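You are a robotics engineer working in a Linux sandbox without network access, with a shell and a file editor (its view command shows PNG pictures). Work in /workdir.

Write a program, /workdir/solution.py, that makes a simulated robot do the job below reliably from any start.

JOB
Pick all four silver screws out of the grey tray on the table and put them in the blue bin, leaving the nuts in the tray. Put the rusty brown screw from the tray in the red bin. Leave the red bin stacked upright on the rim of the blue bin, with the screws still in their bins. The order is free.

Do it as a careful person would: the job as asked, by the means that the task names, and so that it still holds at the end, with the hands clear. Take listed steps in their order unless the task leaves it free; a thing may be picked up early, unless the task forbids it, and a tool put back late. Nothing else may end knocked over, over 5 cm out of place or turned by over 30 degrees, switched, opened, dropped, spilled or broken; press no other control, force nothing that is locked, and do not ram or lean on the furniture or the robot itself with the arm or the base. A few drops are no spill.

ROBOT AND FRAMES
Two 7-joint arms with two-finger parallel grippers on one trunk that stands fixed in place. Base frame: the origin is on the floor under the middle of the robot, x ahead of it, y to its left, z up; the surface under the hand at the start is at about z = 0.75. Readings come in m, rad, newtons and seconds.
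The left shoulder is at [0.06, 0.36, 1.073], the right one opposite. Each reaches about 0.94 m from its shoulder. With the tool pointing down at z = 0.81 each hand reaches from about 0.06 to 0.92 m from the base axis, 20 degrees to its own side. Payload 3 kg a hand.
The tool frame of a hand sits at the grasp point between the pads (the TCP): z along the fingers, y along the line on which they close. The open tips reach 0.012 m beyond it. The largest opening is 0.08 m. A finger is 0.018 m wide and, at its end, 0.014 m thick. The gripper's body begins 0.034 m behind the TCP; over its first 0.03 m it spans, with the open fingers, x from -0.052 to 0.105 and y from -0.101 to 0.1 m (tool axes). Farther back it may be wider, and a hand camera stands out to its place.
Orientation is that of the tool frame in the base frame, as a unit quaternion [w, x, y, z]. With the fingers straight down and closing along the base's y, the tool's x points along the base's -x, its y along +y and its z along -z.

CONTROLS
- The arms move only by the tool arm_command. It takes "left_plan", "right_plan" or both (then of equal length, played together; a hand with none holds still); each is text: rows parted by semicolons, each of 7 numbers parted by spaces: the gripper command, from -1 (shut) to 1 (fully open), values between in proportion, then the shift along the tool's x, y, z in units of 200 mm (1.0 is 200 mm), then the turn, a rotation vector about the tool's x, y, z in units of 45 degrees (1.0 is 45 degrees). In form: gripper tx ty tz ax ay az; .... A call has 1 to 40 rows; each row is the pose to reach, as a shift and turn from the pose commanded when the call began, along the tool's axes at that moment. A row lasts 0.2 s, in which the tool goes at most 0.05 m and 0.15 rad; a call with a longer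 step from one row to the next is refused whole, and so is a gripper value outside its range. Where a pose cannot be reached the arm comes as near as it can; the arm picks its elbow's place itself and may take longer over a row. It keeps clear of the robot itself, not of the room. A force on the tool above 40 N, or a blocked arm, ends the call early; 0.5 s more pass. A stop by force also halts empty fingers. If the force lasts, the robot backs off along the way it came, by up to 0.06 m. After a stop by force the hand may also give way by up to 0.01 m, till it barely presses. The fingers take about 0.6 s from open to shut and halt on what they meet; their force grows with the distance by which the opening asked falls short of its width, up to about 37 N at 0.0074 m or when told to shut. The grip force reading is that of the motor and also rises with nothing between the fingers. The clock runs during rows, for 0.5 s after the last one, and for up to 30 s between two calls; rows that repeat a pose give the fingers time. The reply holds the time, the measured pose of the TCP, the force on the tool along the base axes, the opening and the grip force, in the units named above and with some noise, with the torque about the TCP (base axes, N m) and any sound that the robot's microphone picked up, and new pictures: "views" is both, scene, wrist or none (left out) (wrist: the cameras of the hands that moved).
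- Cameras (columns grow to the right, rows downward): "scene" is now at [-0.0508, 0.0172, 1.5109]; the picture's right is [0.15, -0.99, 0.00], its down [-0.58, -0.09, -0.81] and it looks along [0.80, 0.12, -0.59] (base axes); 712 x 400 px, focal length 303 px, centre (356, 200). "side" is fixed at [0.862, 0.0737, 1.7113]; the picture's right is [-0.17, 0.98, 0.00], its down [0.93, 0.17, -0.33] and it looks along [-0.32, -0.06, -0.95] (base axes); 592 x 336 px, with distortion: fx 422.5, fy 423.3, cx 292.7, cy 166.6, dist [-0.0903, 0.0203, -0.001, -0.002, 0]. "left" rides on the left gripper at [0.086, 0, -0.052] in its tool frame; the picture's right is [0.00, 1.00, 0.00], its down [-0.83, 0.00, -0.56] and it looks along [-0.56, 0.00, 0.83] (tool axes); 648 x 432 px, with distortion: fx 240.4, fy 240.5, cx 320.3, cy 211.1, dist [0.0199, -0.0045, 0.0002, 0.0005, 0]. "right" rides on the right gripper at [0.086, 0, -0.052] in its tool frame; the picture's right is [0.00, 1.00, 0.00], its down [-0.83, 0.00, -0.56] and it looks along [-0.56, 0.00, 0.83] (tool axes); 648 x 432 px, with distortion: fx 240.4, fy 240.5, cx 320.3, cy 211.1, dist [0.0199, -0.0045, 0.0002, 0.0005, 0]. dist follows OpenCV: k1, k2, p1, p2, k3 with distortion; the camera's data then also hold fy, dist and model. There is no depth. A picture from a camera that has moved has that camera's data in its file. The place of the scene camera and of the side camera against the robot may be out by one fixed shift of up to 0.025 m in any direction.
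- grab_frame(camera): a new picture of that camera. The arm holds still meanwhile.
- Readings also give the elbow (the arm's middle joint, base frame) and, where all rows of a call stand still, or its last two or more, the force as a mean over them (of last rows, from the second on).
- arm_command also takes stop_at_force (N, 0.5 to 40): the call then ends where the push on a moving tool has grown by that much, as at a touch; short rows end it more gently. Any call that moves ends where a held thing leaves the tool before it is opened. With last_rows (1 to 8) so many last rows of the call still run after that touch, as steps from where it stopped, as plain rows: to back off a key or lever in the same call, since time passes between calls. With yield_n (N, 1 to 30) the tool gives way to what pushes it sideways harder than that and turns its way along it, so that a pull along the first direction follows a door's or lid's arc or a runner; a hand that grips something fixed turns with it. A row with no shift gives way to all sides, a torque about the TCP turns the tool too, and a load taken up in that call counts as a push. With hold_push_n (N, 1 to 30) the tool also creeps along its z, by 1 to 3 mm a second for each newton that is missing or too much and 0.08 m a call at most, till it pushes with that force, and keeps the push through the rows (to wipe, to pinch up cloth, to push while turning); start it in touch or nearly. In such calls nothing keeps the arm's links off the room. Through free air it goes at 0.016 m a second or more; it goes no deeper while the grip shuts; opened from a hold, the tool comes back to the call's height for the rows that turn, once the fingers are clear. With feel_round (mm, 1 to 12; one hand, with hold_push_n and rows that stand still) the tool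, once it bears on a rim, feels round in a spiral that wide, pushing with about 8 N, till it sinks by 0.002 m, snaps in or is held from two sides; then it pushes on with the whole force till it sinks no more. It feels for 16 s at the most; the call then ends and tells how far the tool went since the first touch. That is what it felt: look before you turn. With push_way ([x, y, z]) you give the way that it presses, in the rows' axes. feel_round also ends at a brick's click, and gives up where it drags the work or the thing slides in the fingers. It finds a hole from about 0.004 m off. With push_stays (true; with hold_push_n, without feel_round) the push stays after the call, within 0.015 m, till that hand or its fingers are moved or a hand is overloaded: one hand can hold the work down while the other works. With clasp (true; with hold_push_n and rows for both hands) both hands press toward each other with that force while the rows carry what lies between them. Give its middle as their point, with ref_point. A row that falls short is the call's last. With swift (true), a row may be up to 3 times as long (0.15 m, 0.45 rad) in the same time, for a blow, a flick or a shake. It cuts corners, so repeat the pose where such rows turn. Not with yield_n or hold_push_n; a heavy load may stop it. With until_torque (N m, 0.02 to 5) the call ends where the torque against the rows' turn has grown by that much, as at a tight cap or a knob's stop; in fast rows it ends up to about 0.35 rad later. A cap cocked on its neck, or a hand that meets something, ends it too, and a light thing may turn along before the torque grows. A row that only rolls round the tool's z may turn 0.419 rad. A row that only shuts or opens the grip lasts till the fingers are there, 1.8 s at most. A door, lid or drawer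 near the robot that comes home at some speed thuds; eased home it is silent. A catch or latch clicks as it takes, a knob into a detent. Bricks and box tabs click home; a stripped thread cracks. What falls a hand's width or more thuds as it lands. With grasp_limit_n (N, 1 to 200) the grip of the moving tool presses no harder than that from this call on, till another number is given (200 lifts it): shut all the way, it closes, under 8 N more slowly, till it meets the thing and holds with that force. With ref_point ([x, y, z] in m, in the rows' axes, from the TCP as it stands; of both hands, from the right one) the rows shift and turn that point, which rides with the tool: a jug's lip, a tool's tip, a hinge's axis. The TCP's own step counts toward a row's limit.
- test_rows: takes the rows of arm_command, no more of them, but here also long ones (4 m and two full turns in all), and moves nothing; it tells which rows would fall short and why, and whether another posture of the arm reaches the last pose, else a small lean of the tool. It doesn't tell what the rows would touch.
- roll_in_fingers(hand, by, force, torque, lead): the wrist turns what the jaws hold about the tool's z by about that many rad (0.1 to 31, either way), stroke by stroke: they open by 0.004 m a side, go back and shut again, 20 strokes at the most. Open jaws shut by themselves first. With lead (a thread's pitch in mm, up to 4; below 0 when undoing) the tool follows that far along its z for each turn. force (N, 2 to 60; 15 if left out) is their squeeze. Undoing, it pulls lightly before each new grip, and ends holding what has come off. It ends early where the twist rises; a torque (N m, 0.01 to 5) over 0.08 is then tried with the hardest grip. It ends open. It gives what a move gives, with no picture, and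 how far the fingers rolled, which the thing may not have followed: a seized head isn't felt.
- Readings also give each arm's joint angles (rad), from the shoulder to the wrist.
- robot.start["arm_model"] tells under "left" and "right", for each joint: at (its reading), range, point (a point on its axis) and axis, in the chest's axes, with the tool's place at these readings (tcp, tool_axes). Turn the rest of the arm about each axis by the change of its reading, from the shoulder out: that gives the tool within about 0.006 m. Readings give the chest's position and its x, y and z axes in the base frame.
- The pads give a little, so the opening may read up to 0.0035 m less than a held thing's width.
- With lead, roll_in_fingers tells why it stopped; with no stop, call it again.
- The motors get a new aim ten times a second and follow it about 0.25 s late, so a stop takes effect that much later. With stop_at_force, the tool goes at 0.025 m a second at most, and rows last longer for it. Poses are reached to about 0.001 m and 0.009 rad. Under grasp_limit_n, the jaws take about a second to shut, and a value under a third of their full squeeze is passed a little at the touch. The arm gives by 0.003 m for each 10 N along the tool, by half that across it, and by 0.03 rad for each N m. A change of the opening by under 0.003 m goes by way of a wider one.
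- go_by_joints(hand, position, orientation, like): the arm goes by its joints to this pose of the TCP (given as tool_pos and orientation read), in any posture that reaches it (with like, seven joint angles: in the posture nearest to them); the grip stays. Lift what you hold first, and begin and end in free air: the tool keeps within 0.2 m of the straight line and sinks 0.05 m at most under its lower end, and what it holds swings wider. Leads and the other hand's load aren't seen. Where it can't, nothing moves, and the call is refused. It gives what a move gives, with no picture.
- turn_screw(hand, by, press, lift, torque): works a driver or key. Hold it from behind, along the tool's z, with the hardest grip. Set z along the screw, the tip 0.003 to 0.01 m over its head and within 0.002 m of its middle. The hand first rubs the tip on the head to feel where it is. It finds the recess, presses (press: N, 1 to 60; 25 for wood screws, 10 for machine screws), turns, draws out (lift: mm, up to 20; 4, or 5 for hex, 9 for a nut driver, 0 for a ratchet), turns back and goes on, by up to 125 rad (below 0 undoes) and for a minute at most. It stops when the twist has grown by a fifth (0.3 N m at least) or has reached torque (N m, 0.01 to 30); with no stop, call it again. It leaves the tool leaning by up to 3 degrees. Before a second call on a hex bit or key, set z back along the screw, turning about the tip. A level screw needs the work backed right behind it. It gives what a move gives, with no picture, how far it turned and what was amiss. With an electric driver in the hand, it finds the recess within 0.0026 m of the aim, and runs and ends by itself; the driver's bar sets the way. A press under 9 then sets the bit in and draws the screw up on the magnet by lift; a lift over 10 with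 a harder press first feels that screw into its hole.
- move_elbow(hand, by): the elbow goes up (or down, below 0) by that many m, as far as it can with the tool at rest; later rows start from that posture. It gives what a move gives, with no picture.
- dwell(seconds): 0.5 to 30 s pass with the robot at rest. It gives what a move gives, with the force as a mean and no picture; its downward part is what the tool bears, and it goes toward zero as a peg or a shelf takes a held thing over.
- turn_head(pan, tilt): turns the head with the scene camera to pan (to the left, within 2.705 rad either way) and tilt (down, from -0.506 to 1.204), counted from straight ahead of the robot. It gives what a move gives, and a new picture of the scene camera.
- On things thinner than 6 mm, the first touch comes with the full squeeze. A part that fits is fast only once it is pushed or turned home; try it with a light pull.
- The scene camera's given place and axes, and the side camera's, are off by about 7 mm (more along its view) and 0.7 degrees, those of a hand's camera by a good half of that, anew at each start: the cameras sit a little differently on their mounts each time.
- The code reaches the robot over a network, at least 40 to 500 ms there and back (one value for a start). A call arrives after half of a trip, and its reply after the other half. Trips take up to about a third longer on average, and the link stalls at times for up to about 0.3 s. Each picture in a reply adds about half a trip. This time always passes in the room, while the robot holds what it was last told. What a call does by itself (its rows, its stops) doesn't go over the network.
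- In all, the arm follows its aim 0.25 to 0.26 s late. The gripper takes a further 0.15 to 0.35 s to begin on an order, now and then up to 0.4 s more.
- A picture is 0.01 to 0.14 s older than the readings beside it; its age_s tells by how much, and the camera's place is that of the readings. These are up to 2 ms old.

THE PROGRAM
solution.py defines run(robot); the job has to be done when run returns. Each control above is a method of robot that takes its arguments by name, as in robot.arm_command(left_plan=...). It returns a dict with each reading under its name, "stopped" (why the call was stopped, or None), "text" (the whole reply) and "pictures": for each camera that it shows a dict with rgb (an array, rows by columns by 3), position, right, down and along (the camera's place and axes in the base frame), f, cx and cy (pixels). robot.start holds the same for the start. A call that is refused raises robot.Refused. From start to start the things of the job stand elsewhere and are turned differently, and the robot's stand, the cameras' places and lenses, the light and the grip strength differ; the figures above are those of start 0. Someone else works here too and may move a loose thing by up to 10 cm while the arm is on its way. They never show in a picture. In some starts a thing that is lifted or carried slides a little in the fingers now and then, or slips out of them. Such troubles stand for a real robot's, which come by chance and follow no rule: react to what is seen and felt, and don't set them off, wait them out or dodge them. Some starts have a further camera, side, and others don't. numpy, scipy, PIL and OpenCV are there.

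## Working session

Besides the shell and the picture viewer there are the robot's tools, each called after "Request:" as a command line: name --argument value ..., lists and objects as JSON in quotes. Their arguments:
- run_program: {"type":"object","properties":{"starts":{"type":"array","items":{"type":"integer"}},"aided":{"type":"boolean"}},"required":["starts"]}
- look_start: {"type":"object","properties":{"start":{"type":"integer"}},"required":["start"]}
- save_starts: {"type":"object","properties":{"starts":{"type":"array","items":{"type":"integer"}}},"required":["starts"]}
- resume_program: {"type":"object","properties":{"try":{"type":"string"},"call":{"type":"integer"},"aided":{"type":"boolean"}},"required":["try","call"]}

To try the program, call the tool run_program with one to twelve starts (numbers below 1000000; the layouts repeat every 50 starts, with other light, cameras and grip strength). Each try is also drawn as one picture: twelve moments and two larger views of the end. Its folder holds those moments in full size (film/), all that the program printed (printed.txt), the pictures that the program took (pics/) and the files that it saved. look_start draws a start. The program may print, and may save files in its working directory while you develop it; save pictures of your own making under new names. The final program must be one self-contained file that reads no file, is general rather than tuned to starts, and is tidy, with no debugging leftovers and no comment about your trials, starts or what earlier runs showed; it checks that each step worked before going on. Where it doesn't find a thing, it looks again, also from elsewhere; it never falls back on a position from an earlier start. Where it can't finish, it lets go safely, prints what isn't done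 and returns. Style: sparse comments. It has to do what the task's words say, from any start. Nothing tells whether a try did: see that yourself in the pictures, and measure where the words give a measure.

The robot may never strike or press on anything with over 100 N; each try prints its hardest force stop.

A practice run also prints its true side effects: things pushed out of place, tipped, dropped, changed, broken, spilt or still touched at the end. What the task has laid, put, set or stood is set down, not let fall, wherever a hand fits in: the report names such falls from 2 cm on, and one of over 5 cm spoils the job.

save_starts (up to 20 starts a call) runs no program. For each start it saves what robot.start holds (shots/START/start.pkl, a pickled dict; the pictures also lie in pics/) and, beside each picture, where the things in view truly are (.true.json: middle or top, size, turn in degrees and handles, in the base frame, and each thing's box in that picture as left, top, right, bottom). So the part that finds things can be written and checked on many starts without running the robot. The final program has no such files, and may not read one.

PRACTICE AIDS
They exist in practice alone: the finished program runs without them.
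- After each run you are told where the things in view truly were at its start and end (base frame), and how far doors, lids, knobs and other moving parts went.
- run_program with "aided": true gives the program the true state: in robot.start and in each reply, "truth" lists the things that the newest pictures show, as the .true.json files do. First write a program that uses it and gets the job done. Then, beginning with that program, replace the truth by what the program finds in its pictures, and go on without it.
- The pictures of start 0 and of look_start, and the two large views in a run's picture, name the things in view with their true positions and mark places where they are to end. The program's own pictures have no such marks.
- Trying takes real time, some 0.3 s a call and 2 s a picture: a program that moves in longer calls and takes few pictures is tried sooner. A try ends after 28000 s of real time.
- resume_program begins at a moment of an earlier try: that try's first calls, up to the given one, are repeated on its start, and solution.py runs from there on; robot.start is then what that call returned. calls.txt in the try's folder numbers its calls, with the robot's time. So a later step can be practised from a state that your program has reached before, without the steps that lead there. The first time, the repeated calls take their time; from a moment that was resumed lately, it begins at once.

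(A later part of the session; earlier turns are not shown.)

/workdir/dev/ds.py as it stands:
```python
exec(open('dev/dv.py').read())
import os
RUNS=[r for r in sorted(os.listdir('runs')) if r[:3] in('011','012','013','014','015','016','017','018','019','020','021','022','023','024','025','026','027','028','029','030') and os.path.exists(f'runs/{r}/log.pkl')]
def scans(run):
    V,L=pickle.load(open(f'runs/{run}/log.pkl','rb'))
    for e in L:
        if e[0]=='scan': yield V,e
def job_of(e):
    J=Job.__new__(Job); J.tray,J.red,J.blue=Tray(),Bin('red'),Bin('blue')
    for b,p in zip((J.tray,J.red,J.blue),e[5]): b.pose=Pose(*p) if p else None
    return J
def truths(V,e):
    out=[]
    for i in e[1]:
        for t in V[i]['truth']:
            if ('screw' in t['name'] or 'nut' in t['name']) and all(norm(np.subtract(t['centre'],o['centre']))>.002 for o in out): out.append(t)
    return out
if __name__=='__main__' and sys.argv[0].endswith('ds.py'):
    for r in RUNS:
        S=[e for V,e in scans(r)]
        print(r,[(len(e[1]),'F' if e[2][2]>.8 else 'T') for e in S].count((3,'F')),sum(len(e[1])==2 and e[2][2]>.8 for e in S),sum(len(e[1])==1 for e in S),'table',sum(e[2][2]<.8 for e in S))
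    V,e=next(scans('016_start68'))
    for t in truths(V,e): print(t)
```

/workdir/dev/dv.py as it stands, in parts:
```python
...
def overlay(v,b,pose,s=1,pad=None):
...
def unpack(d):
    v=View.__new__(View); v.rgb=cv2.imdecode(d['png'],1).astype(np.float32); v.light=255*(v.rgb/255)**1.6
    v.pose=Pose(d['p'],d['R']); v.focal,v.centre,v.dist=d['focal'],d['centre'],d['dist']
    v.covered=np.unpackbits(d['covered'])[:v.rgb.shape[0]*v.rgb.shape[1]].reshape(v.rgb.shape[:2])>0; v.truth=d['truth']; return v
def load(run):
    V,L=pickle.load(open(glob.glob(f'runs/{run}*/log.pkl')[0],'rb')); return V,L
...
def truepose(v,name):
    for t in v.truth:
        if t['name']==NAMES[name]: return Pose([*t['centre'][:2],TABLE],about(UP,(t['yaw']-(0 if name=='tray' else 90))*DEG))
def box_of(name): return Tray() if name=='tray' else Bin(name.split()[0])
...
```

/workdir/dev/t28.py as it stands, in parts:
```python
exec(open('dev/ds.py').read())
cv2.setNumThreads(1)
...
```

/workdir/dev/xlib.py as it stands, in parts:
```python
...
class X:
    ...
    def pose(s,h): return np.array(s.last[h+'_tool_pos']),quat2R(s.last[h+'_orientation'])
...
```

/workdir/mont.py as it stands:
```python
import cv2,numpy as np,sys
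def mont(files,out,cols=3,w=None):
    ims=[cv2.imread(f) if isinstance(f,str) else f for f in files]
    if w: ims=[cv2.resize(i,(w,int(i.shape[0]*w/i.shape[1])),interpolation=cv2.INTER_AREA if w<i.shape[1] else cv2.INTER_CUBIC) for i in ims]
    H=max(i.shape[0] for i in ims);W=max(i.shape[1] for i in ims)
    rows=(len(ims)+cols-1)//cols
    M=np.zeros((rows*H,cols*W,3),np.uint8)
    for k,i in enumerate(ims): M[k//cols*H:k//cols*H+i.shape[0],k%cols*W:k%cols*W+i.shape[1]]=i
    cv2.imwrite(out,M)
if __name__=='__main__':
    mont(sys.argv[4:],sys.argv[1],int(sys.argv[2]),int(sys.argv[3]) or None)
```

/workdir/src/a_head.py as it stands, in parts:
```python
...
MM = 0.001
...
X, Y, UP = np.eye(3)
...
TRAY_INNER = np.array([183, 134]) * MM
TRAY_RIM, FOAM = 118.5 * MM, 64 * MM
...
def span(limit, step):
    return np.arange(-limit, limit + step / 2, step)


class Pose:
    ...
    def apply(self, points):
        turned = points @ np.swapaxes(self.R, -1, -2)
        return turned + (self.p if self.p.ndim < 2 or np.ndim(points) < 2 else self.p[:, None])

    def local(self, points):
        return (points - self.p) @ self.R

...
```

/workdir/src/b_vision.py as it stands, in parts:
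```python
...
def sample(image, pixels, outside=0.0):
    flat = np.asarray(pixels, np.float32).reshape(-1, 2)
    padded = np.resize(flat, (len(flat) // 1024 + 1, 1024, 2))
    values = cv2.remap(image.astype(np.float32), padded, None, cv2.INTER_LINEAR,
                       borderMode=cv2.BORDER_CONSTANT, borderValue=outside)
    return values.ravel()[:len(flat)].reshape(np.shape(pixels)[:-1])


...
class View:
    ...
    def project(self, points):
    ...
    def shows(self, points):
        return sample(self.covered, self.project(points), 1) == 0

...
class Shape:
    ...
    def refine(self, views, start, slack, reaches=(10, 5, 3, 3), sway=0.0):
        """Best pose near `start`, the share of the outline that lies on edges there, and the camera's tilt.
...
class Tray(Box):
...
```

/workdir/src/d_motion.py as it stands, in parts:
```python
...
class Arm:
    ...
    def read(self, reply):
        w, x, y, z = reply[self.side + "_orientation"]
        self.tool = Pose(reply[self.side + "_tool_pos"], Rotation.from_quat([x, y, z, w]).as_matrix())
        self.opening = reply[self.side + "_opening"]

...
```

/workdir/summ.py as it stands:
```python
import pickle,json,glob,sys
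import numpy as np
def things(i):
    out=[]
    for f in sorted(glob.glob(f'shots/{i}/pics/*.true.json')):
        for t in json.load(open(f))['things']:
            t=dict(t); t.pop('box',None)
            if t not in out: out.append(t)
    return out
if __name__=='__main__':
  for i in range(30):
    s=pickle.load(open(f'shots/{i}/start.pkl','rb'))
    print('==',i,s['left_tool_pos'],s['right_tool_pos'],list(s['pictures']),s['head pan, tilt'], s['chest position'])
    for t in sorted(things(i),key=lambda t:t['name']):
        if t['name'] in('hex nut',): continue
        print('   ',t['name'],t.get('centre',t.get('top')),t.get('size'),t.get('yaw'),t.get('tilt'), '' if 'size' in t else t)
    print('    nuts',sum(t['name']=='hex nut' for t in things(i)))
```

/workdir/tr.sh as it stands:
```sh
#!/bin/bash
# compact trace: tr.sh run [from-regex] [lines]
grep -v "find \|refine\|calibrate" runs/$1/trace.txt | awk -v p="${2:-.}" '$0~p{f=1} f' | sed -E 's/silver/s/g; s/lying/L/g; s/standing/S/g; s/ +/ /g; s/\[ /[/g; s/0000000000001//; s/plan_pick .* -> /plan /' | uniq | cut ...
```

Request:
run_program --starts '[103,165,166]' --aided true

```text
start 103: the program ran to its end; ended at 1554 s after 750 calls; force stops 0; side effects: screw was dropped, not set down; button head screw was let fall 4 cm into its place; button head screw was let fall 5 cm into its place; picture: runs/028_start103/film.png
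truly, at the start (base frame, m): button head screw middle [0.781, -0.04, 0.826], turned -90.0 degrees; blue parts bin middle [0.858, 0.184, 0.787], turned -28.0 degrees; button head screw middle [0.769, -0.16, 0.819], turned -90.0 degrees; button head screw middle [0.841, -0.16, 0.826], turned -90.0 degrees; button head screw middle [0.889, -0.16, 0.819], turned -90.0 degrees; rusty screw middle [0.769, -0.1, 0.819], turned -90.0 degrees; red parts bin middle [0.656, 0.265, 0.787], turned 99.0 degrees; blue bin's stacking rim top [0.859, 0.185, 0.819], turned -28.0 degrees; pick-up magnet middle [0.63, 0.51, 0.783], turned -90.0 degrees; grey tray middle [0.831, -0.1, 0.809], turned -90.0 degrees
truly, at the end (base frame, m): button head screw middle [0.919, 0.169, 0.757], turned 66.0 degrees; blue parts bin middle [0.95, 0.177, 0.787], turned -40.0 degrees; button head screw middle [0.433, -0.004, 0.754], turned -60.0 degrees; button head screw middle [0.939, 0.194, 0.757], turned 87.0 degrees; button head screw middle [0.424, 0.003, 0.754], turned -65.0 degrees; rusty screw middle [0.67, 0.293, 0.757], turned -170.0 degrees; red parts bin middle [0.656, 0.265, 0.787], turned 99.0 degrees; blue bin's stacking rim top [0.951, 0.178, 0.819], turned -40.0 degrees; pick-up magnet middle [0.63, 0.51, 0.783], turned -90.0 degrees; scale power key middle [0.522, -0.599, 0.784], slid to -0.0 (shut 0.0, open 0.002); scale tare key middle [0.522, -0.635, 0.784], slid to -0.0 (shut 0.0, open 0.002); top right small parts cabinet drawer middle [0.943, 0.496, 0.944], slid to 0.0 (shut 0.0, open 0.125); middle right small parts cabinet drawer middle [0.943, 0.496, 0.864], slid to 0.0 (shut 0.0, open 0.125); hex nut middle [0.887, -0.028, 0.817], turned -39.0 degrees; hex nut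 middle [0.879, -0.044, 0.817], turned -62.0 degrees; hex nut middle [0.857, -0.069, 0.817], turned -105.0 degrees
truly, parts that move: scale power key slides from 0 (shut) to 2 (open) mm: -0 at the start, -0 to -0 on the way, -0 at the end; scale tare key slides from 0 (shut) to 2 (open) mm: -0 at the start, -0 to -0 on the way, -0 at the end; gauge lifting knob slides from 0 (shut) to 25 (open) mm: -0 at the start, -0 to -0 on the way, -0 at the end; scale part dial turns from -45 (shut) to 45 (open) degrees: -45 at the start, -45 to -45 on the way, -45 at the end; top right small parts cabinet drawer slides from 0 (shut) to 125 (open) mm: 0 at the start, 0 to 0 on the way, 0 at the end; middle right small parts cabinet drawer slides from 0 (shut) to 125 (open) mm: 0 at the start, 0 to 0 on the way, 0 at the end; top third small parts cabinet drawer slides from 0 (shut) to 125 (open) mm: 0 at the start, 0 to 0 on the way, 0 at the end; bottom right small parts cabinet drawer slides from 0 (shut) to 125 (open) mm: 0 at the start, 0 to 0 on the way, 0 at the end
DROP [ 0.43 -0.    0.82]|the load slipped out of the fingers|MOVED screw|no screw lies where one was seen|no hand can take hold of the screw|no screw lies where one was seen|the right arm cannot get there|MOVED blue|the right arm cannot get there|the right arm cannot get there|no screw lies where one was seen|no screw lies where one was seen|no hand can take hold of the screw|no screw lies where one was seen|no hand can take hold of the screw|no hand can take hold of the screw|no hand can take hold of the screw|the fingers did not close on a screw|Traceback (most recent call last):|RuntimeError: practice cap on calls|
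cpu 82 views 145

start 165: the program ran to its end; ended at 870 s after 450 calls; force stops 0; side effects: none; picture: runs/028_start165/film.png
truly, at the start (base frame, m): button head screw middle [0.678, 0.01, 0.826], turned -90.0 degrees; blue parts bin middle [0.779, 0.315, 0.787], turned -96.0 degrees; button head screw middle [0.666, -0.11, 0.819], turned -90.0 degrees; button head screw middle [0.738, -0.11, 0.826], turned -90.0 degrees; button head screw middle [0.786, -0.11, 0.819], turned -90.0 degrees; rusty screw middle [0.666, -0.05, 0.819], turned -90.0 degrees; red parts bin middle [0.292, 0.094, 0.787], turned 178.0 degrees; blue bin's stacking rim top [0.78, 0.315, 0.819], turned -96.0 degrees; pick-up magnet middle [0.63, 0.56, 0.783], turned -90.0 degrees; grey tray middle [0.728, -0.05, 0.809], turned -90.0 degrees; foam insert middle [0.728, -0.05, 0.784], turned -90.0 degrees; hex nut middle [0.763, -0.037, 0.817], turned -71.0 degrees; hex nut middle [0.754, -0.018, 0.817], turned -105.0 degrees; hex nut middle [0.78, -0.035, 0.817], turned -48.0 degrees; hex nut middle [0.785, -0.024, 0.817], turned -85.0 degrees; hex nut middle [0.776, 0.007, 0.817], turned -62.0 degrees
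truly, at the end (base frame, m): blue parts bin middle [0.779, 0.315, 0.787], turned -96.0 degrees; button head screw middle [0.766, 0.314, 0.757], turned 15.0 degrees; rusty screw middle [0.289, 0.113, 0.758], turned 94.0 degrees; red parts bin middle [0.292, 0.094, 0.787], turned 178.0 degrees; blue bin's stacking rim top [0.78, 0.315, 0.819], turned -96.0 degrees; gauge lifting knob middle [0.55, -0.815, 0.919], slid to -0.0 (shut 0.0, open 0.025); scale power key middle [0.522, -0.549, 0.784], slid to -0.0 (shut 0.0, open 0.002); scale tare key middle [0.522, -0.585, 0.784], slid to -0.0 (shut 0.0, open 0.002); gauge power key middle [0.535, -0.815, 0.886], slid to -0.0 (shut 0.0, open 0.002); scale part dial middle [0.531, -0.692, 0.793], turned to -45.0 degrees (shut -45.0, open 45.0); counting scale middle [0.62, -0.62, 0.782], turned -90.0 degrees; pick-up magnet middle [0.63, 0.56, 0.783], turned -90.0 degrees; thickness gauge middle [0.575, -0.815, 0.842], turned -90.0 degrees
truly, parts that move: scale power key slides from 0 (shut) to 2 (open) mm: -0 at the start, -0 to -0 on the way, -0 at the end; scale tare key slides from 0 (shut) to 2 (open) mm: -0 at the start, -0 to -0 on the way, -0 at the end; scale part dial turns from -45 (shut) to 45 (open) degrees: -45 at the start, -45 to -45 on the way, -45 at the end; gauge lifting knob slides from 0 (shut) to 25 (open) mm: -0 at the start, -0 to -0 on the way, -0 at the end; top right small parts cabinet drawer slides from 0 (shut) to 125 (open) mm: 0 at the start, 0 to 0 on the way, 0 at the end; middle right small parts cabinet drawer slides from 0 (shut) to 125 (open) mm: 0 at the start, 0 to 0 on the way, 0 at the end; top third small parts cabinet drawer slides from 0 (shut) to 125 (open) mm: 0 at the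 start, 0 to 0 on the way, 0 at the end; bottom right small parts cabinet drawer slides from 0 (shut) to 125 (open) mm: 0 at the start, 0 to 0 on the way, 0 at the end
DROP [0.82 0.04 0.91]|the load slipped out of the fingers|MOVED screw|no screw lies where one was seen|MOVED blue|MOVED red|the red bin has moved|the left arm cannot get there|the left arm cannot get there|the left arm cannot get there|the left arm cannot get there|the left arm cannot get there|the left arm cannot get there|the left arm cannot get there|Not done: the red bin is not stacked on 
cpu 46 views 90

start 166: the program ran to its end; ended at 1325 s after 750 calls; force stops 0; side effects: screw was dropped, not set down; button head screw was let fall 14 cm into its place; picture: runs/028_start166/film.png
truly, at the start (base frame, m): button head screw middle [0.7, -0.116, 0.826], turned -90.0 degrees; blue parts bin middle [0.669, 0.161, 0.787], turned -144.0 degrees; button head screw middle [0.688, -0.236, 0.819], turned -90.0 degrees; button head screw middle [0.76, -0.236, 0.826], turned -90.0 degrees; button head screw middle [0.808, -0.236, 0.819], turned -90.0 degrees; rusty screw middle [0.688, -0.176, 0.819], turned -90.0 degrees; red parts bin middle [0.334, -0.164, 0.787], turned 113.0 degrees; blue bin's stacking rim top [0.67, 0.16, 0.819], turned -144.0 degrees; scale power key middle [0.472, -0.599, 0.784], slid to -0.0 (shut 0.0, open 0.002); hex nut middle [0.805, -0.104, 0.817], turned -39.0 degrees; hex nut middle [0.798, -0.119, 0.817], turned -62.0 degrees; scale tare key middle [0.472, -0.635, 0.784], slid to -0.0 (shut 0.0, open 0.002)
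truly, at the end (base frame, m): button head screw middle [0.635, 0.173, 0.757], turned -72.0 degrees; blue parts bin middle [0.669, 0.161, 0.787], turned -144.0 degrees; button head screw middle [0.705, 0.004, 0.754], turned -90.0 degrees; button head screw middle [0.644, 0.194, 0.76], turned 36.0 degrees; button head screw middle [0.662, 0.176, 0.757], turned -58.0 degrees; rusty screw middle [0.688, -0.178, 0.819], turned -90.0 degrees; red parts bin middle [0.334, -0.164, 0.787], turned 113.0 degrees; blue bin's stacking rim top [0.67, 0.16, 0.819], turned -144.0 degrees; scale power key middle [0.472, -0.599, 0.784], slid to -0.0 (shut 0.0, open 0.002); scale tare key middle [0.472, -0.635, 0.784], slid to -0.0 (shut 0.0, open 0.002); gauge lifting knob middle [0.5, -0.865, 0.919], slid to -0.0 (shut 0.0, open 0.025); scale part dial middle [0.481, -0.742, 0.793], turned to -45.0 degrees (shut -45.0, open 45.0); gauge power key middle [0.485, -0.865, 0.886], slid to -0.0 (shut 0.0, open 0.002); counting scale middle [0.57, -0.67, 0.782], turned -90.0 degrees; pick-up magnet middle [0.58, 0.51, 0.783], turned -90.0 degrees; tapped test plate middle [0.56, 0.69, 0.76], turned -90.0 degrees
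truly, parts that move: scale power key slides from 0 (shut) to 2 (open) mm: -0 at the start, -0 to -0 on the way, -0 at the end; scale tare key slides from 0 (shut) to 2 (open) mm: -0 at the start, -0 to -0 on the way, -0 at the end; gauge lifting knob slides from 0 (shut) to 25 (open) mm: -0 at the start, -0 to -0 on the way, -0 at the end; scale part dial turns from -45 (shut) to 45 (open) degrees: -45 at the start, -45 to -45 on the way, -45 at the end; top right small parts cabinet drawer slides from 0 (shut) to 125 (open) mm: 0 at the start, 0 to 0 on the way, 0 at the end; middle right small parts cabinet drawer slides from 0 (shut) to 125 (open) mm: 0 at the start, 0 to 0 on the way, 0 at the end; gauge power key slides from 0 (shut) to 2 (open) mm: -0 at the start, -0 to -0 on the way, -0 at the end; top third small parts cabinet drawer slides from 0 (shut) to 125 (open) mm: 0 at the start, 0 to 0 on the way, 0 at the end
DROP [0.7 0.  0.9]|the load slipped out of the fingers|MOVED screw|no screw lies where one was seen|no silver screw is in sight|MOVED blue|no silver screw is in sight|the tray was not found|Traceback (most recent call last):|RuntimeError: practice cap on calls|
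cpu 81 views 159
```

```bash
cd /workdir; ls runs | tail -12 | tr '\n' ' '; grep -n "TRUTH\|STOP\|SHORT\|ound:" runs/028_start103/trace.txt | cut -c1-170 | head; ./tr.sh 028_start103 . 75 170
```

```text
022_start6 022_start7 022_start8 023_start5 023_start9 024_start103 024_start110 024_start112 024_start114 028_start103 028_start165 028_start166 36:      SHORT [0.8284 0.1519 0.921 ] yaw 45.0 p/r -15.0/-0.0 err [ 1.1764 -0.8226  0.1303 -5.0595 -3.2865  0.1162] ([0.22, 0.92, 0.143, 1.089, -0.394, 1.044, -1.873], [0
44:      #125 TRUTH blue parts bin [0.858, 0.184, 0.787] -28.0 -> [0.95, 0.177, 0.788] -40.0 tilt 0
 learn_tilt left ([0.0027 0.0063 0.002 ]) -> [4.035 6.8422 0.6607]
 learn_tilt left ([0.0004 -0.0034 -0.001 ]) -> [4.2247 5.1641 0.1632]
[57s] survey (s)
 learn_tilt right ([-0.0083 0.0049 0.0008]) -> [-9.0242 4.0023 -2.6603]
 scan (v9, v10, v11) nuts 9 | L/rusty/0@[0.77 -0.1 ]:0.86 err 0.9 | S/s/0@[0.842 -0.16 ]:0.85 err 0.8 | L/s/0@[0.77 -0.16]:0.82 err 0.9 | S/s/0@[0.782 -0.04 ]:0.82 err 0.
[87s] pick (L/s/0@[0.77 -0.16]:0.82)
 plan (right, hold(open 0.016, along -0.004))
 scan (v12, v13) nuts 0 | L/rusty/0@[0.77 -0.1 ]:0.90 err 0.9 | L/s/0@[0.77 -0.16]:0.85 err 0.9
 plan (right, hold(open 0.016, along -0.004))
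 scan (v14) nuts 0 | L/s/0@[0.772 -0.16 ]:0.86 err 2.8
 feel right ([0.7658 -0.1586 0.8252] yaw 180.0 p/r -0.0/-6.0) -> True at [0.7655 -0.1577 0.8287] yaw 179.9 p/r 0.1/-6.0 F [-0.1, -0.2, 0.2]
 set_grip right (0, 7) -> 0.0051
 set_grip right (0) -> 0.0042
[122s] set_down (right)
 feel right ([0.4256 -0.0006 0.7525] yaw -150.1 p/r 0.1/-6.0) -> True at [0.4267 -0.0006 0.7644] yaw -150.2 p/r -0.1/-6.1 F [-0.6, 0.0, -0.5]
 set_grip right (0.0220) -> 0.022
[139s] pick (L/s/30@[0.43 0. ]:1.00)
 plan (left, hold(open 0.016, along -0.004))
 scan (v16, v17) nuts 0 | L/s/30@[0.431 -0.001]:0.82 err 1.1
 plan (left, hold(open 0.016, along -0.004))
 scan (v18) nuts 0 | L/s/30@[0.431 -0.001]:0.79 err 1.1
 feel left ([0.4276 -0.003 0.759 ] yaw 30.0 p/r -0.0/0.0) -> True at [0.4282 -0.0037 0.7623] yaw 29.8 p/r -0.0/0.0 F [0.2, -0.3, -0.3]
 set_grip left (0, 7) -> 0.0049
 set_grip left (0) -> 0.0046
DROP [0.43 -0. 0.82]
[190s] deposit (left, blue bin)
 SHORT [0.8284 0.1519 0.921 ] yaw 45.0 p/r -15.0/-0.0 err [1.1764 -0.8226 0.1303 -5.0595 -3.2865 0.1162] ([0.22, 0.92, 0.143, 1.089, -0.394, 1.044, -1.873], [0.3503, 0.28
the load slipped out of the fingers
[198s] survey (s)
 learn_tilt right ([0.0002 0.0018 -0.0001]) -> [-8.9098 4.9086 -2.7105]
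 scan (v19, v20, v21) nuts 9 | L/rusty/0@[0.77 -0.1 ]:0.89 err 1.8 | S/s/0@[0.842 -0.16 ]:0.87 err 1.2 | S/s/0@[0.782 -0.04 ]:0.85 err 1.2 | L/s/0@[0.89 -0.16]:0.80 err 1
 #125 TRUTH blue parts bin [0.858, 0.184, 0.787] -28.0 -> [0.95, 0.177, 0.788] -40.0 tilt 0
 scan (v22, v23) nuts 0 | 
[252s] pick (L/s/0@[0.89 -0.16]:0.80)
 plan (right, hold(open 0.019, along 0.00900))
 scan (v24, v25) nuts 0 | S/s/0@[0.842 -0.16 ]:0.85 err 1.2 | L/s/0@[0.89 -0.16]:0.78 err 1.3
 plan (right, hold(open 0.019, along 0.00900))
 scan (v26) nuts 0 | L/s/0@[0.892 -0.161]:0.81 err 3.3
 feel right ([0.8988 -0.158 0.8299] yaw 180.0 p/r 28.0/-10.6) -> True at [0.8992 -0.1569 0.8334] yaw 180.0 p/r 28.1/-10.8 F [0.5, -0.4, -1.0]
 set_grip right (0, 7) -> 0.0099
 set_grip right (0) -> 0.0099
[295s] set_down (right)
 feel right ([0.4338 0.009 0.7573] yaw -135.0 p/r 28.1/-10.8) -> True at [0.4338 0.0092 0.7767] yaw -135.0 p/r 28.2/-10.8 F [-0.1, -0.1, 0.5]
 set_grip right (0.0220) -> 0.0217
MOVED screw
[315s] pick (L/s/45@[0.586 -0.048]:1.00)
 plan (left, hold(open 0.022, along 0.0))
 scan (v28, v29) nuts 0 | 
no screw lies where one was seen
[342s] survey (s)
 learn_tilt right ([0.0002 0.0008 0.0008]) -> [-8.8449 5.173 -2.4405]
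 scan (v30, v31, v32) nuts 9 | L/rusty/0@[0.77 -0.101]:0.87 err 1.4 | S/s/0@[0.841 -0.161]:0.86 err 0.4 | S/s/0@[0.782 -0.041]:0.84 err 1.3
 scan (v33, v34) nuts 0 | 
 scan (v35, v36) nuts 0 | L/s/50@[0.424 0.002]:0.58 err 1.1 | L/s/30@[0.433 -0.004]:0.51 err 0.5
[414s] pick (L/s/50@[0.424 0.002]:0.58)
no hand can take hold of the screw
[414s] survey (s)
 learn_tilt right ([-0.0003 -0.0001 0.0003]) -> [-8.9148 5.1403 -2.3645]
 scan (v37, v38, v39) nuts 9 | L/rusty/0@[0.77 -0.1 ]:0.88 err 1.4 | S/s/0@[0.842 -0.16 ]:0.86 err 1.3 | S/s/0@[0.782 -0.04 ]:0.85 err 1.3
 scan (v40, v41) nuts 1 | 
 scan (v42, v43) nuts 1 | L/s/50@[0.424 0.002]:0.52 err 1.1
[493s] pick (L/s/50@[0.424 0.002]:0.52)
 plan (left, hold(open 0.019, along 0.00900))
 scan (v44, v45) nuts 1 | L/s/50@[0.424 0.002]:0.52 err 1.1
no screw lies where one was seen
[506s] survey (s)
 learn_tilt right ([0.0004 0.0009 -0.0007]) -> [-8.8365 5.3264 -2.503 ]
 scan (v46, v47, v48) nuts 9 | L/rusty/0@[0.77 -0.1 ]:0.87 err 1.7 | S/s/0@[0.781 -0.04 ]:0.87 err 0.7 | S/s/0@[0.841 -0.16 ]:0.86 err 0.7
 scan (v49, v50) nuts 0 | 
 scan (v51, v52) nuts 1 | 
[577s] pick (S/s/0@[0.781 -0.04 ]:0.87)
 plan (left, hold(open 0.022, along -0.008))
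 scan (v53, v54) nuts 0 | L/rusty/0@[0.769 -0.1 ]:0.92 err 0.9 | S/s/0@[0.781 -0.04 ]:0.83 err 0.7
 plan (left, hold(open 0.022, along -0.008))
 scan (v55) nuts 0 | S/s/0@[0.781 -0.04 ]:0.88 err 0.7
```

```bash
cd /workdir && python3 - <<'E'
import pickle,numpy as np
V,L=pickle.load(open('runs/028_start103/log.pkl','rb'))
for i,v in enumerate(V[14:26],14):
    r=[t for t in v['truth'] if t['name']=='blue parts bin']
    if r: print(i,np.round(v['p'],2),r[0]['centre'],r[0]['yaw'],end=' | ')
print()
for e in L:
    if e[0]=='move' and 92<e[1]<130: print(e[1],e[2],np.round(e[3],3),e[7],e[8],np.round(e[6],2))
E
sed -n '100,127p' runs/028_start103/calls.txt | awk '{printf "%s:%s%s ",$1,$2,substr($4,1,5)}'; echo; ./tr.sh 028_start165 'MOVED red' 24 250; grep -c . runs/028_start166/trace.txt;  ./tr.sh 028_start166 'DROP' 300 200 | grep -v "learn_tilt\|set_grip\|plan\|feel\|change" | cut -c1-150 | head -40
```

```text
14 [ 0.67 -0.16  0.95] [0.858, 0.184, 0.787] -28.0 | 15 [ 0.32 -0.07  1.04] [0.858, 0.184, 0.787] -28.0 | 16 [ 0.38 -0.    0.89] [0.858, 0.184, 0.787] -28.0 | 17 [0.47 0.03 0.89] [0.858, 0.184, 0.787] -28.0 | 18 [0.5  0.04 0.88] [0.858, 0.184, 0.787] -28.0 | 19 [ 0.7  -0.14  1.03] [0.858, 0.184, 0.787] -28.0 | 20 [ 0.91 -0.12  1.06] [0.858, 0.184, 0.787] -28.0 | 21 [ 0.79 -0.25  1.02] [0.858, 0.184, 0.787] -28.0 | 22 [0.89 0.19 0.94] [0.858, 0.184, 0.787] -28.0 | 23 [0.75 0.22 0.92] [0.95, 0.177, 0.788] -40.0 | 24 [ 0.94 -0.16  0.97] [0.95, 0.177, 0.787] -40.0 | 25 [ 0.8  -0.22  0.93] [0.95, 0.177, 0.787] -40.0 | 
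93 left [ 0.428 -0.002  0.793] 0.0046 [0.9, 0.5, 0.4] [0.26 0.28 1.31]
94 left [ 0.428 -0.002  0.821] 0.0046 [0.6, -0.4, -0.6] [0.25 0.28 1.33]
95 left [ 0.428 -0.003  0.821] 0.0403 [0.1, 0.6, -0.8] [0.25 0.28 1.33]
96 left [ 0.428 -0.003  0.821] 0.0 [-0.2, 0.5, 0.0] [0.25 0.28 1.33]
99 left [0.829 0.153 0.921] 0.0 [-0.3, -0.1, 0.1] [0.35 0.28 1.2 ]
102 left [0.388 0.559 1.122] 0.0 [-0.1, 0.9, -0.8] [-0.03  0.33  1.39]
105 right [ 0.787 -0.111  0.973] 0.0225 [0.3, -0.7, -0.3] [ 0.33 -0.26  1.22]
109 right [ 0.834 -0.103  0.98 ] 0.0225 [-0.1, 0.6, -0.2] [ 0.35 -0.29  1.21]
113 right [ 0.817 -0.152  0.986] 0.0225 [0.4, -0.9, 0.5] [ 0.34 -0.32  1.23]
117 right [ 0.391 -0.56   1.123] 0.0225 [-1.0, 0.5, 0.1] [-0.03 -0.33  1.39]
120 left [0.82  0.146 0.885] 0.0 [-0.6, -0.9, 0.4] [0.37 0.29 1.16]
124 left [0.812 0.169 0.868] 0.0 [-0.4, 0.1, -0.7] [0.36 0.28 1.18]
128 left [0.391 0.562 1.122] 0.0 [-0.6, -0.1, 0.2] [-0.05  0.38  1.38]
100:199.0move_ 101:199.3test_ 102:204.9arm_c 103:206.2move_ 104:206.5test_ 105:212.6arm_c 106:212.9grab_ 107:214.3move_ 108:214.6test_ 109:220.6arm_c 110:220.9grab_ 111:222.4move_ 112:222.7test_ 113:226.5arm_c 114:226.9grab_ 115:230.9move_ 116:231.2test_ 117:237.7arm_c 118:238.8move_ 119:239.1test_ 120:245.5arm_c 121:245.9grab_ 122:247.2move_ 123:247.6test_ 124:252.3arm_c 125:252.7grab_ 126:254.4move_ 127:254.7test_ 
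MOVED red
[625s] take_red (left, ..., ((poses, 0.0300), (poses, 0.0100)))
the red bin has moved
[632s] stack ()
 learn_tilt left ([0.0019 -0.0011 -0.0005]) -> [-6.2236 -0.1763 0.5325]
 learn_tilt left ([0.003 -0.0005 -0.0002]) -> [-5.7193 -0.257 0.4928]
[662s] take_red (left, ..., ((poses, 0.0300), (poses, 0.0100)))
the left arm cannot get there
[663s] stack ()
 learn_tilt left ([-0.0022 -0.0006 -0.0017]) -> [-6.0294 -0.3375 0.246 ]
 learn_tilt left ([-0.002 0. 0. ]) -> [-6.2775 -0.3353 0.2466]
[700s] take_red (left, ..., ((poses, 0.0300), (poses, 0.0100)))
the left arm cannot get there
[702s] stack ()
 learn_tilt left ([-0.0015 0.0002 -0.0003]) -> [-6.44 -0.3167 0.2117]
 learn_tilt left ([-0.0024 -0.001 -0.0004]) -> [-6.6756 -0.4184 0.1769]
[731s] take_red (left, ..., ((poses, 0.0300), (poses, 0.0100)))
the left arm cannot get there
[733s] stack ()
 learn_tilt left ([-0.0001 -0.0002 -0.001 ]) -> [-6.6845 -0.4324 0.0853]
 learn_tilt left ([-0.0015 0.0007 0.0005]) -> [-6.8055 -0.3763 0.1246]
[763s] take_red (left, ..., ((poses, 0.0300), (poses, 0.0100)))
the left arm cannot get there
[765s] stack ()
284
DROP [0.7 0. 0.9]
[260s] deposit (right, blue bin)
 SHORT [0.625 0.1601 0.9386] yaw -0.0 p/r -0.0/0.0 err [-0.3788 -1.0414 0.3295 -6. 2. -2. ] ([0.482, 0.916, 0.447, 1.082, -0.379, 1.22, -2.243], [0.30
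the load slipped out of the fingers
[268s] survey (s)
 scan (v33, v34, v35) nuts 9 | L/rusty/0@[0.688 -0.178]:0.87 err 0.6 | S/s/0@[0.759 -0.236]:0.83 err 1.3 | S/s/0@[0.699 -0.117]:0.82 err 1.2 | L/s/0@[
 scan (v36, v37) nuts 0 | 
[313s] pick (L/s/0@[0.808 -0.237]:0.80)
 scan (v38, v39) nuts 0 | S/s/0@[0.76 -0.237]:0.86 err 0.4 | L/s/0@[0.808 -0.236]:0.85 err 0.8
 scan (v40) nuts 0 | L/s/0@[0.81 -0.236]:0.84 err 2.0
[357s] deposit (right, blue bin)
[399s] pick (S/s/0@[0.76 -0.237]:0.86)
 scan (v44, v45) nuts 0 | S/s/0@[0.759 -0.236]:0.84 err 1.3
 scan (v46) nuts 0 | S/s/0@[0.759 -0.236]:0.87 err 1.3
[430s] deposit (right, blue bin)
MOVED screw
[473s] pick (S/s/0@[0.749 -0.154]:0.82)
 scan (v50, v51) nuts 6 | S/s/0@[0.699 -0.117]:0.84 err 0.8 | S/rusty/0@[0.695 -0.178]:0.77 FALSE
no screw lies where one was seen
[486s] survey (s)
 scan (v76, v77, v78) nuts 8 | 
 scan (v79, v80) nuts 0 | 
no s screw is in sight
[685s] survey (s)
 scan (v87, v88, v89) nuts 9 | L/rusty/0@[0.687 -0.178]:0.87 err 1.1 | S/s/0@[0.699 -0.117]:0.86 err 1.0
 scan (v90, v91) nuts 0 | 
[770s] pick (S/s/0@[0.699 -0.117]:0.86)
 scan (v92, v93) nuts 0 | S/s/0@[0.699 -0.117]:0.86 err 1.0 | L/rusty/0@[0.688 -0.177]:0.66 err 1.6
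 scan (v94) nuts 0 | S/s/0@[0.699 -0.118]:0.88 err 1.0
MOVED blue
[808s] deposit (right, blue bin)
[847s] survey (s)
 scan (v98, v99, v100) nuts 9 | L/rusty/0@[0.687 -0.178]:0.87 err 1.0
 scan (v101, v102) nuts 0 | 
no s screw is in sight
[891s] survey (s)
the tray was not found
[1132s] survey (s)
Traceback (most recent call last):
 File "solution.py", line 1538, in run
```

```bash
cd /workdir && grep "find tray\|learn_tilt" runs/028_start166/trace.txt | sed -E 's/ p\/r -?0.0\/0.0//g; s/ +/ /g; s/ 0.75 \]/]/g; s/ find tray//' | cut -c1-130 | head -32
```

```text
 learn_tilt left ([-0.0073 0.0049 0.0009]) -> [-8.791 3.5869 -7.8327]
 learn_tilt right ([-0.0038 0.0008 0.0006]) -> [-5.5492 -0.8583 -1.149 ]
 ((v9), [ 0.7741 -0.1945] yaw 0.0) -> ([ 0.7861 -0.175] yaw 0.1, 0.3302, [0. 0. 0.])
 ((v9), [ 0.7861 -0.175] yaw 0.1) -> ([ 0.7861 -0.175] yaw 0.1, 0.3302, [0. 0. 0.])
 ((v11), [ 0.7771 -0.1971] yaw 0.0) -> ([ 0.7878 -0.1751] yaw 0.1, 0.4151, [0. 0. 0.])
 ((v11), [ 0.7878 -0.1751] yaw 0.1) -> ([ 0.7878 -0.1751] yaw 0.1, 0.4151, [0. 0. 0.])
 ((v12), [ 0.7878 -0.1751] yaw 0.1) -> ([ 0.7968 -0.1754] yaw -0.0, 0.3491, [0. 0. 0.])
 ((v12), [ 0.7968 -0.1754] yaw -0.0) -> ([ 0.7968 -0.1754] yaw -0.0, 0.3491, [0. 0. 0.])
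 ((v14), [ 0.7628 -0.2011] yaw 0.0) -> ([ 0.7495 -0.1751] yaw 0.1, 0.3939, [0. 0. 0.])
 ((v14), [ 0.7495 -0.1751] yaw 0.1) -> ([ 0.7495 -0.1753] yaw 0.1, 0.4343, [0. 0. 0.])
 ((v15), [ 0.7495 -0.1753] yaw 0.1) -> ([ 0.7483 -0.1757] yaw -0.0, 0.5673, [0. 0. 0.])
 ((v15), [ 0.7483 -0.1757] yaw -0.0) -> ([ 0.7483 -0.1757] yaw -0.0, 0.5673, [0. 0. 0.])
 ((v17), [ 0.7016 -0.2256] yaw -90.0) -> ([ 0.7168 -0.2484] yaw -94.3, 0.3252, [0. 0. 0.])
 ((v17), [ 0.7168 -0.2484] yaw -94.3) -> ([ 0.7164 -0.2483] yaw -94.4, 0.2823, [0. 0. 0.])
 ((v18), [ 0.7348 -0.1992] yaw -10.0) -> ([ 0.7032 -0.1754] yaw 0.1, 0.4688, [0. 0. 0.])
 ((v18), [ 0.7032 -0.1754] yaw 0.1) -> ([ 0.6791 -0.1755] yaw 0.0, 0.5934, [0. 0. 0.])
 ((v19), [ 0.6791 -0.1755] yaw 0.0) -> ([ 0.6678 -0.175] yaw 0.3, 0.4118, [0. 0. 0.])
 ((v19), [ 0.6678 -0.175] yaw 0.3) -> ([ 0.6676 -0.175] yaw 0.3, 0.4059, [0. 0. 0.])
 ((v21), [ 0.7324 -0.1965] yaw -10.0) -> ([ 0.7016 -0.1754] yaw 0.2, 0.4479, [0. 0. 0.])
 ((v21), [ 0.7016 -0.1754] yaw 0.2) -> ([ 0.6791 -0.1753] yaw 0.3, 0.5275, [0. 0. 0.])
 ((v22), [ 0.6791 -0.1753] yaw 0.3) -> ([ 0.6676 -0.1754] yaw 0.3, 0.4951, [0. 0. 0.])
 ((v22), [ 0.6676 -0.1754] yaw 0.3) -> ([ 0.6676 -0.1753] yaw 0.2, 0.5000, [0. 0. 0.])
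 ((v23), [ 0.6944 -0.2075] yaw -90.0) -> ([ 0.7137 -0.2425] yaw -95.0, 0.2538, [0. 0. 0.])
 ((v23), [ 0.7137 -0.2425] yaw -95.0) -> ([ 0.6978 -0.2484] yaw -87.7, 0.2975, [0. 0. 0.])
 ((v25), [1.0092 0.3315] yaw 80.0) -> ([1.0468 0.0223] yaw -89.9, 0.2421, [0. 0. 0.])
 ((v25), [1.0468 0.0223] yaw -89.9) -> ([1.0459 0.0216] yaw -90.4, 0.2526, [0. 0. 0.])
 ((v27), [1.033 0.0571] yaw 20.0) -> ([ 0.7973 -0.2228] yaw -90.6, 0.8000, [0. 0. 0.])
 ((v27, v28), [ 0.7973 -0.2228] yaw -90.6) -> ([ 0.751 -0.1755] yaw 0.1, 0.9815, [-0.0056 0.0012 0.0002])
 ((v27, v28, v29), [ 0.751 -0.1755] yaw 0.1) -> ([ 0.7493 -0.1753] yaw -0.0, 0.9868, [-0.0027 0.0004 0.0012])
 learn_tilt left ([-0.0027 0.0004 0.0012]) -> [-10.13 3.7814 -7.2216]
 ((v33), [ 0.7493 -0.1753] yaw -0.0) -> ([ 0.749 -0.1768] yaw 0.1, 0.6923, [0. 0. 0.])
 ((v33, v34), [ 0.749 -0.1768] yaw 0.1) -> ([ 0.749 -0.1764] yaw 0.1, 0.7233, [-0.0011 -0.0012 -0.0007])
```

```bash
cd /workdir && cat > dev/t17.py <<'E'
exec(open('dev/dv.py').read())
tiles=[]; C={}
for a in sys.argv[1:]:
    run,i,name=a.split(':')
    if run not in C: C[run]=load(run)
    V,L=C[run]; v=unpack(V[int(i)]); name={'b':'blue bin','r':'red bin','t':'tray'}[name]
    b=box_of(name); P=truepose(v,name); f=b.refine([v],P,b.FLAT,(3,3)); print(a,f.share)
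    im=overlay(v,b,f.pose)
    tiles.append(im)
if len(tiles)%2: tiles.append(tiles[0]*0)
cv2.imwrite('v/a.png',np.vstack([np.hstack(tiles[i:i+2]) for i in range(0,len(tiles),2)]))
E
python3 dev/t17.py 028_start166:9:t 028_start166:15:t 028_start166:34:t 028_start166:29:t
```

```text
028_start166:9:t 0.10576923076923077
028_start166:15:t 0.1565217391304348
028_start166:34:t 0.18446601941747573
028_start166:29:t 0.15333333333333332
```

View /workdir/v/a.png

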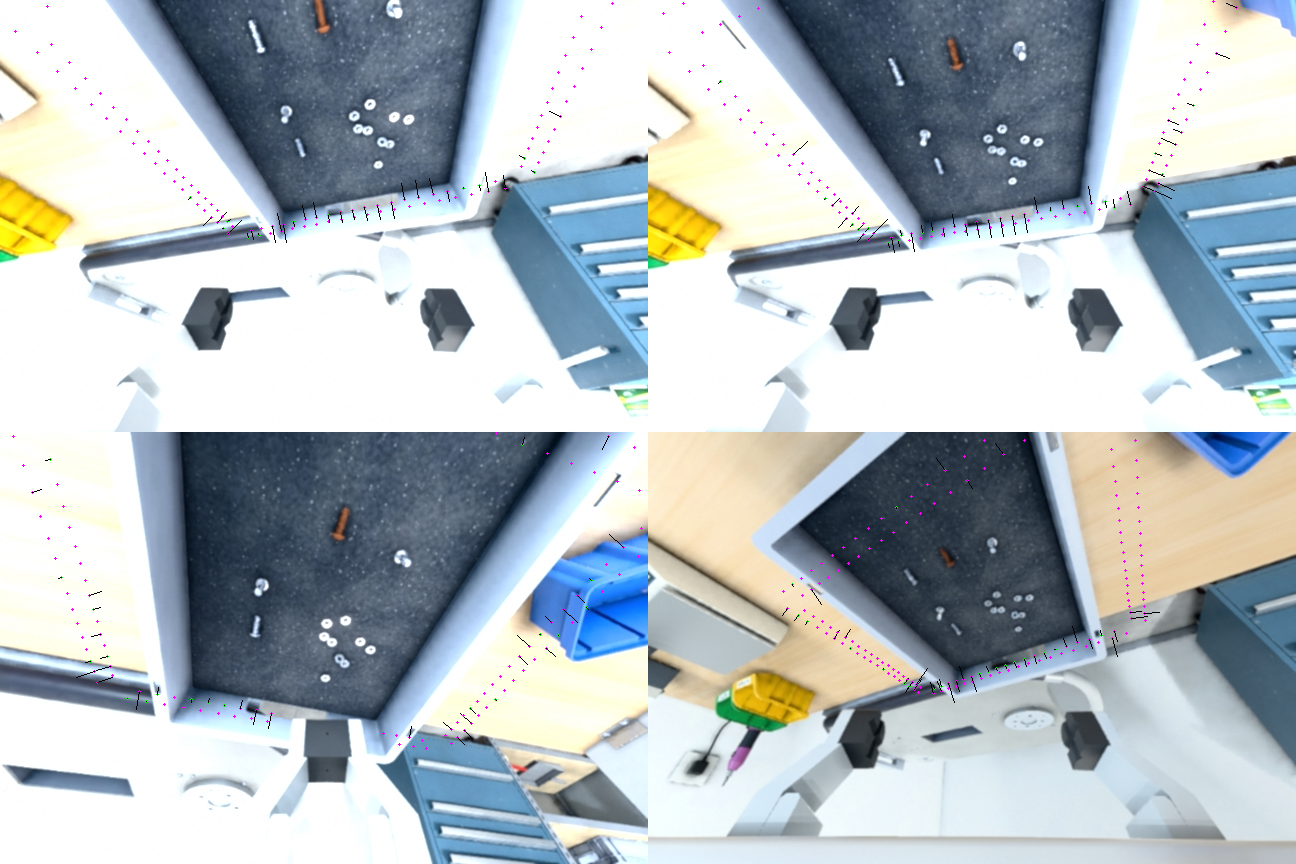

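```bash
cd /workdir && sed -i "s/(t\['yaw'\]-(0 if name=='tray' else 90))/(t['yaw']-90)/" dev/dv.py && cat > dev/t31.py <<'E'
exec(open('dev/ds.py').read())
cv2.setNumThreads(1)
S=[]
for r in [r for r in RUNS if r[:3] in('016','020','022','024','028')]:
    V,L=pickle.load(open(f'runs/{r}/log.pkl','rb')); seen=[]
    for e in L:
        if e[0]=='refine' and e[1]=='tray' and tuple(e[2]) not in seen: seen.append(tuple(e[2]))
    sets=[s for s in seen if not any(len(t)>len(s) and t[:len(s)]==s for t in seen)]
    for s in sets[:(14 if r.endswith('166') else 1)]+[s for s in sets[14:] if len(s)==3][:3]:
        if truepose(unpack(V[s[0]]),'tray'): S.append((r,s,[V[i] for i in s]))
pickle.dump(S,open('v/traysets.pkl','wb')); print(len(S))
print([t for t in S[0][2][0]['truth'] if t['name'] in('grey tray','foam insert')])
# where the foam's edge lies
T=Tray(); off={}
for r,s,ds in S:
    for d in ds:
        v=unpack(d); P=truepose(v,'tray'); cam=P.local(v.pose.p)
        for ax in (0,1):
            for sg in (1,-1):
                if sg*cam[ax]>TRAY_INNER[ax]-.03: continue
                o=np.zeros(3); o[ax]=sg; a=np.zeros(3); a[1-ax]=TRAY_INNER[1-ax]*.6
                pts=np.linspace(-a,a,15)+o*TRAY_INNER[ax]+UP*FOAM; st=span(12,.5)
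                px=v.project(P.apply((pts[:,None]+st[:,None]*MM*o).reshape(-1,3))).reshape(15,-1,2)
                for nm,tone in (('lin',v.light[...,2]),('log',np.log(v.rgb[...,2]+15))):
                    pr=sample(tone,px,np.nan); pr=pr[np.isfinite(pr).all(1)&v.shows(P.apply(pts))]
                    if len(pr)>5: m=np.median(pr,0); off.setdefault((nm,ax),[]).append(st[1:-1][(m[2:]-m[:-2]).argmax()])
for k,a in off.items(): print(k,len(a),np.percentile(a,[5,25,50,75,95]))
E
python3 dev/t31.py
```

```text
25
[{'name': 'grey tray', 'centre': [0.831, -0.1, 0.809], 'size': [0.298, 0.398, 0.118], 'yaw': -90.0, 'tilt': 0, 'foot_top_z': [0.75, 0.867], 'handles': [[0.639, -0.1, 0.851], [1.023, -0.1, 0.851]]}]Traceback (most recent call last):
  File "/workdir/dev/t31.py", line 17, in <module>
    v=unpack(d); P=truepose(v,'tray'); cam=P.local(v.pose.p)
                                           ^^^^^^^
AttributeError: 'NoneType' object has no attribute 'local'
```

```bash
cd /workdir && python3 - <<'E'
s=open('dev/t31.py').read()
s=s.replace("v=unpack(d); P=truepose(v,'tray'); cam","v=unpack(d); P=truepose(unpack(ds[0]),'tray'); cam")
open('dev/t31.py','w').write(s)
E
python3 dev/t31.py | tail -4
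```

```text
('lin', 0) 74 [-5.675 -3.5   -2.75  -1.5   -0.5  ]
('log', 0) 74 [-6.5 -5.  -3.5 -2.  -1. ]
('lin', 1) 94 [-2.5  -1.    2.5   4.    7.85]
('log', 1) 94 [-3.5 -2.5 -2.  -1.  -0.5]
```

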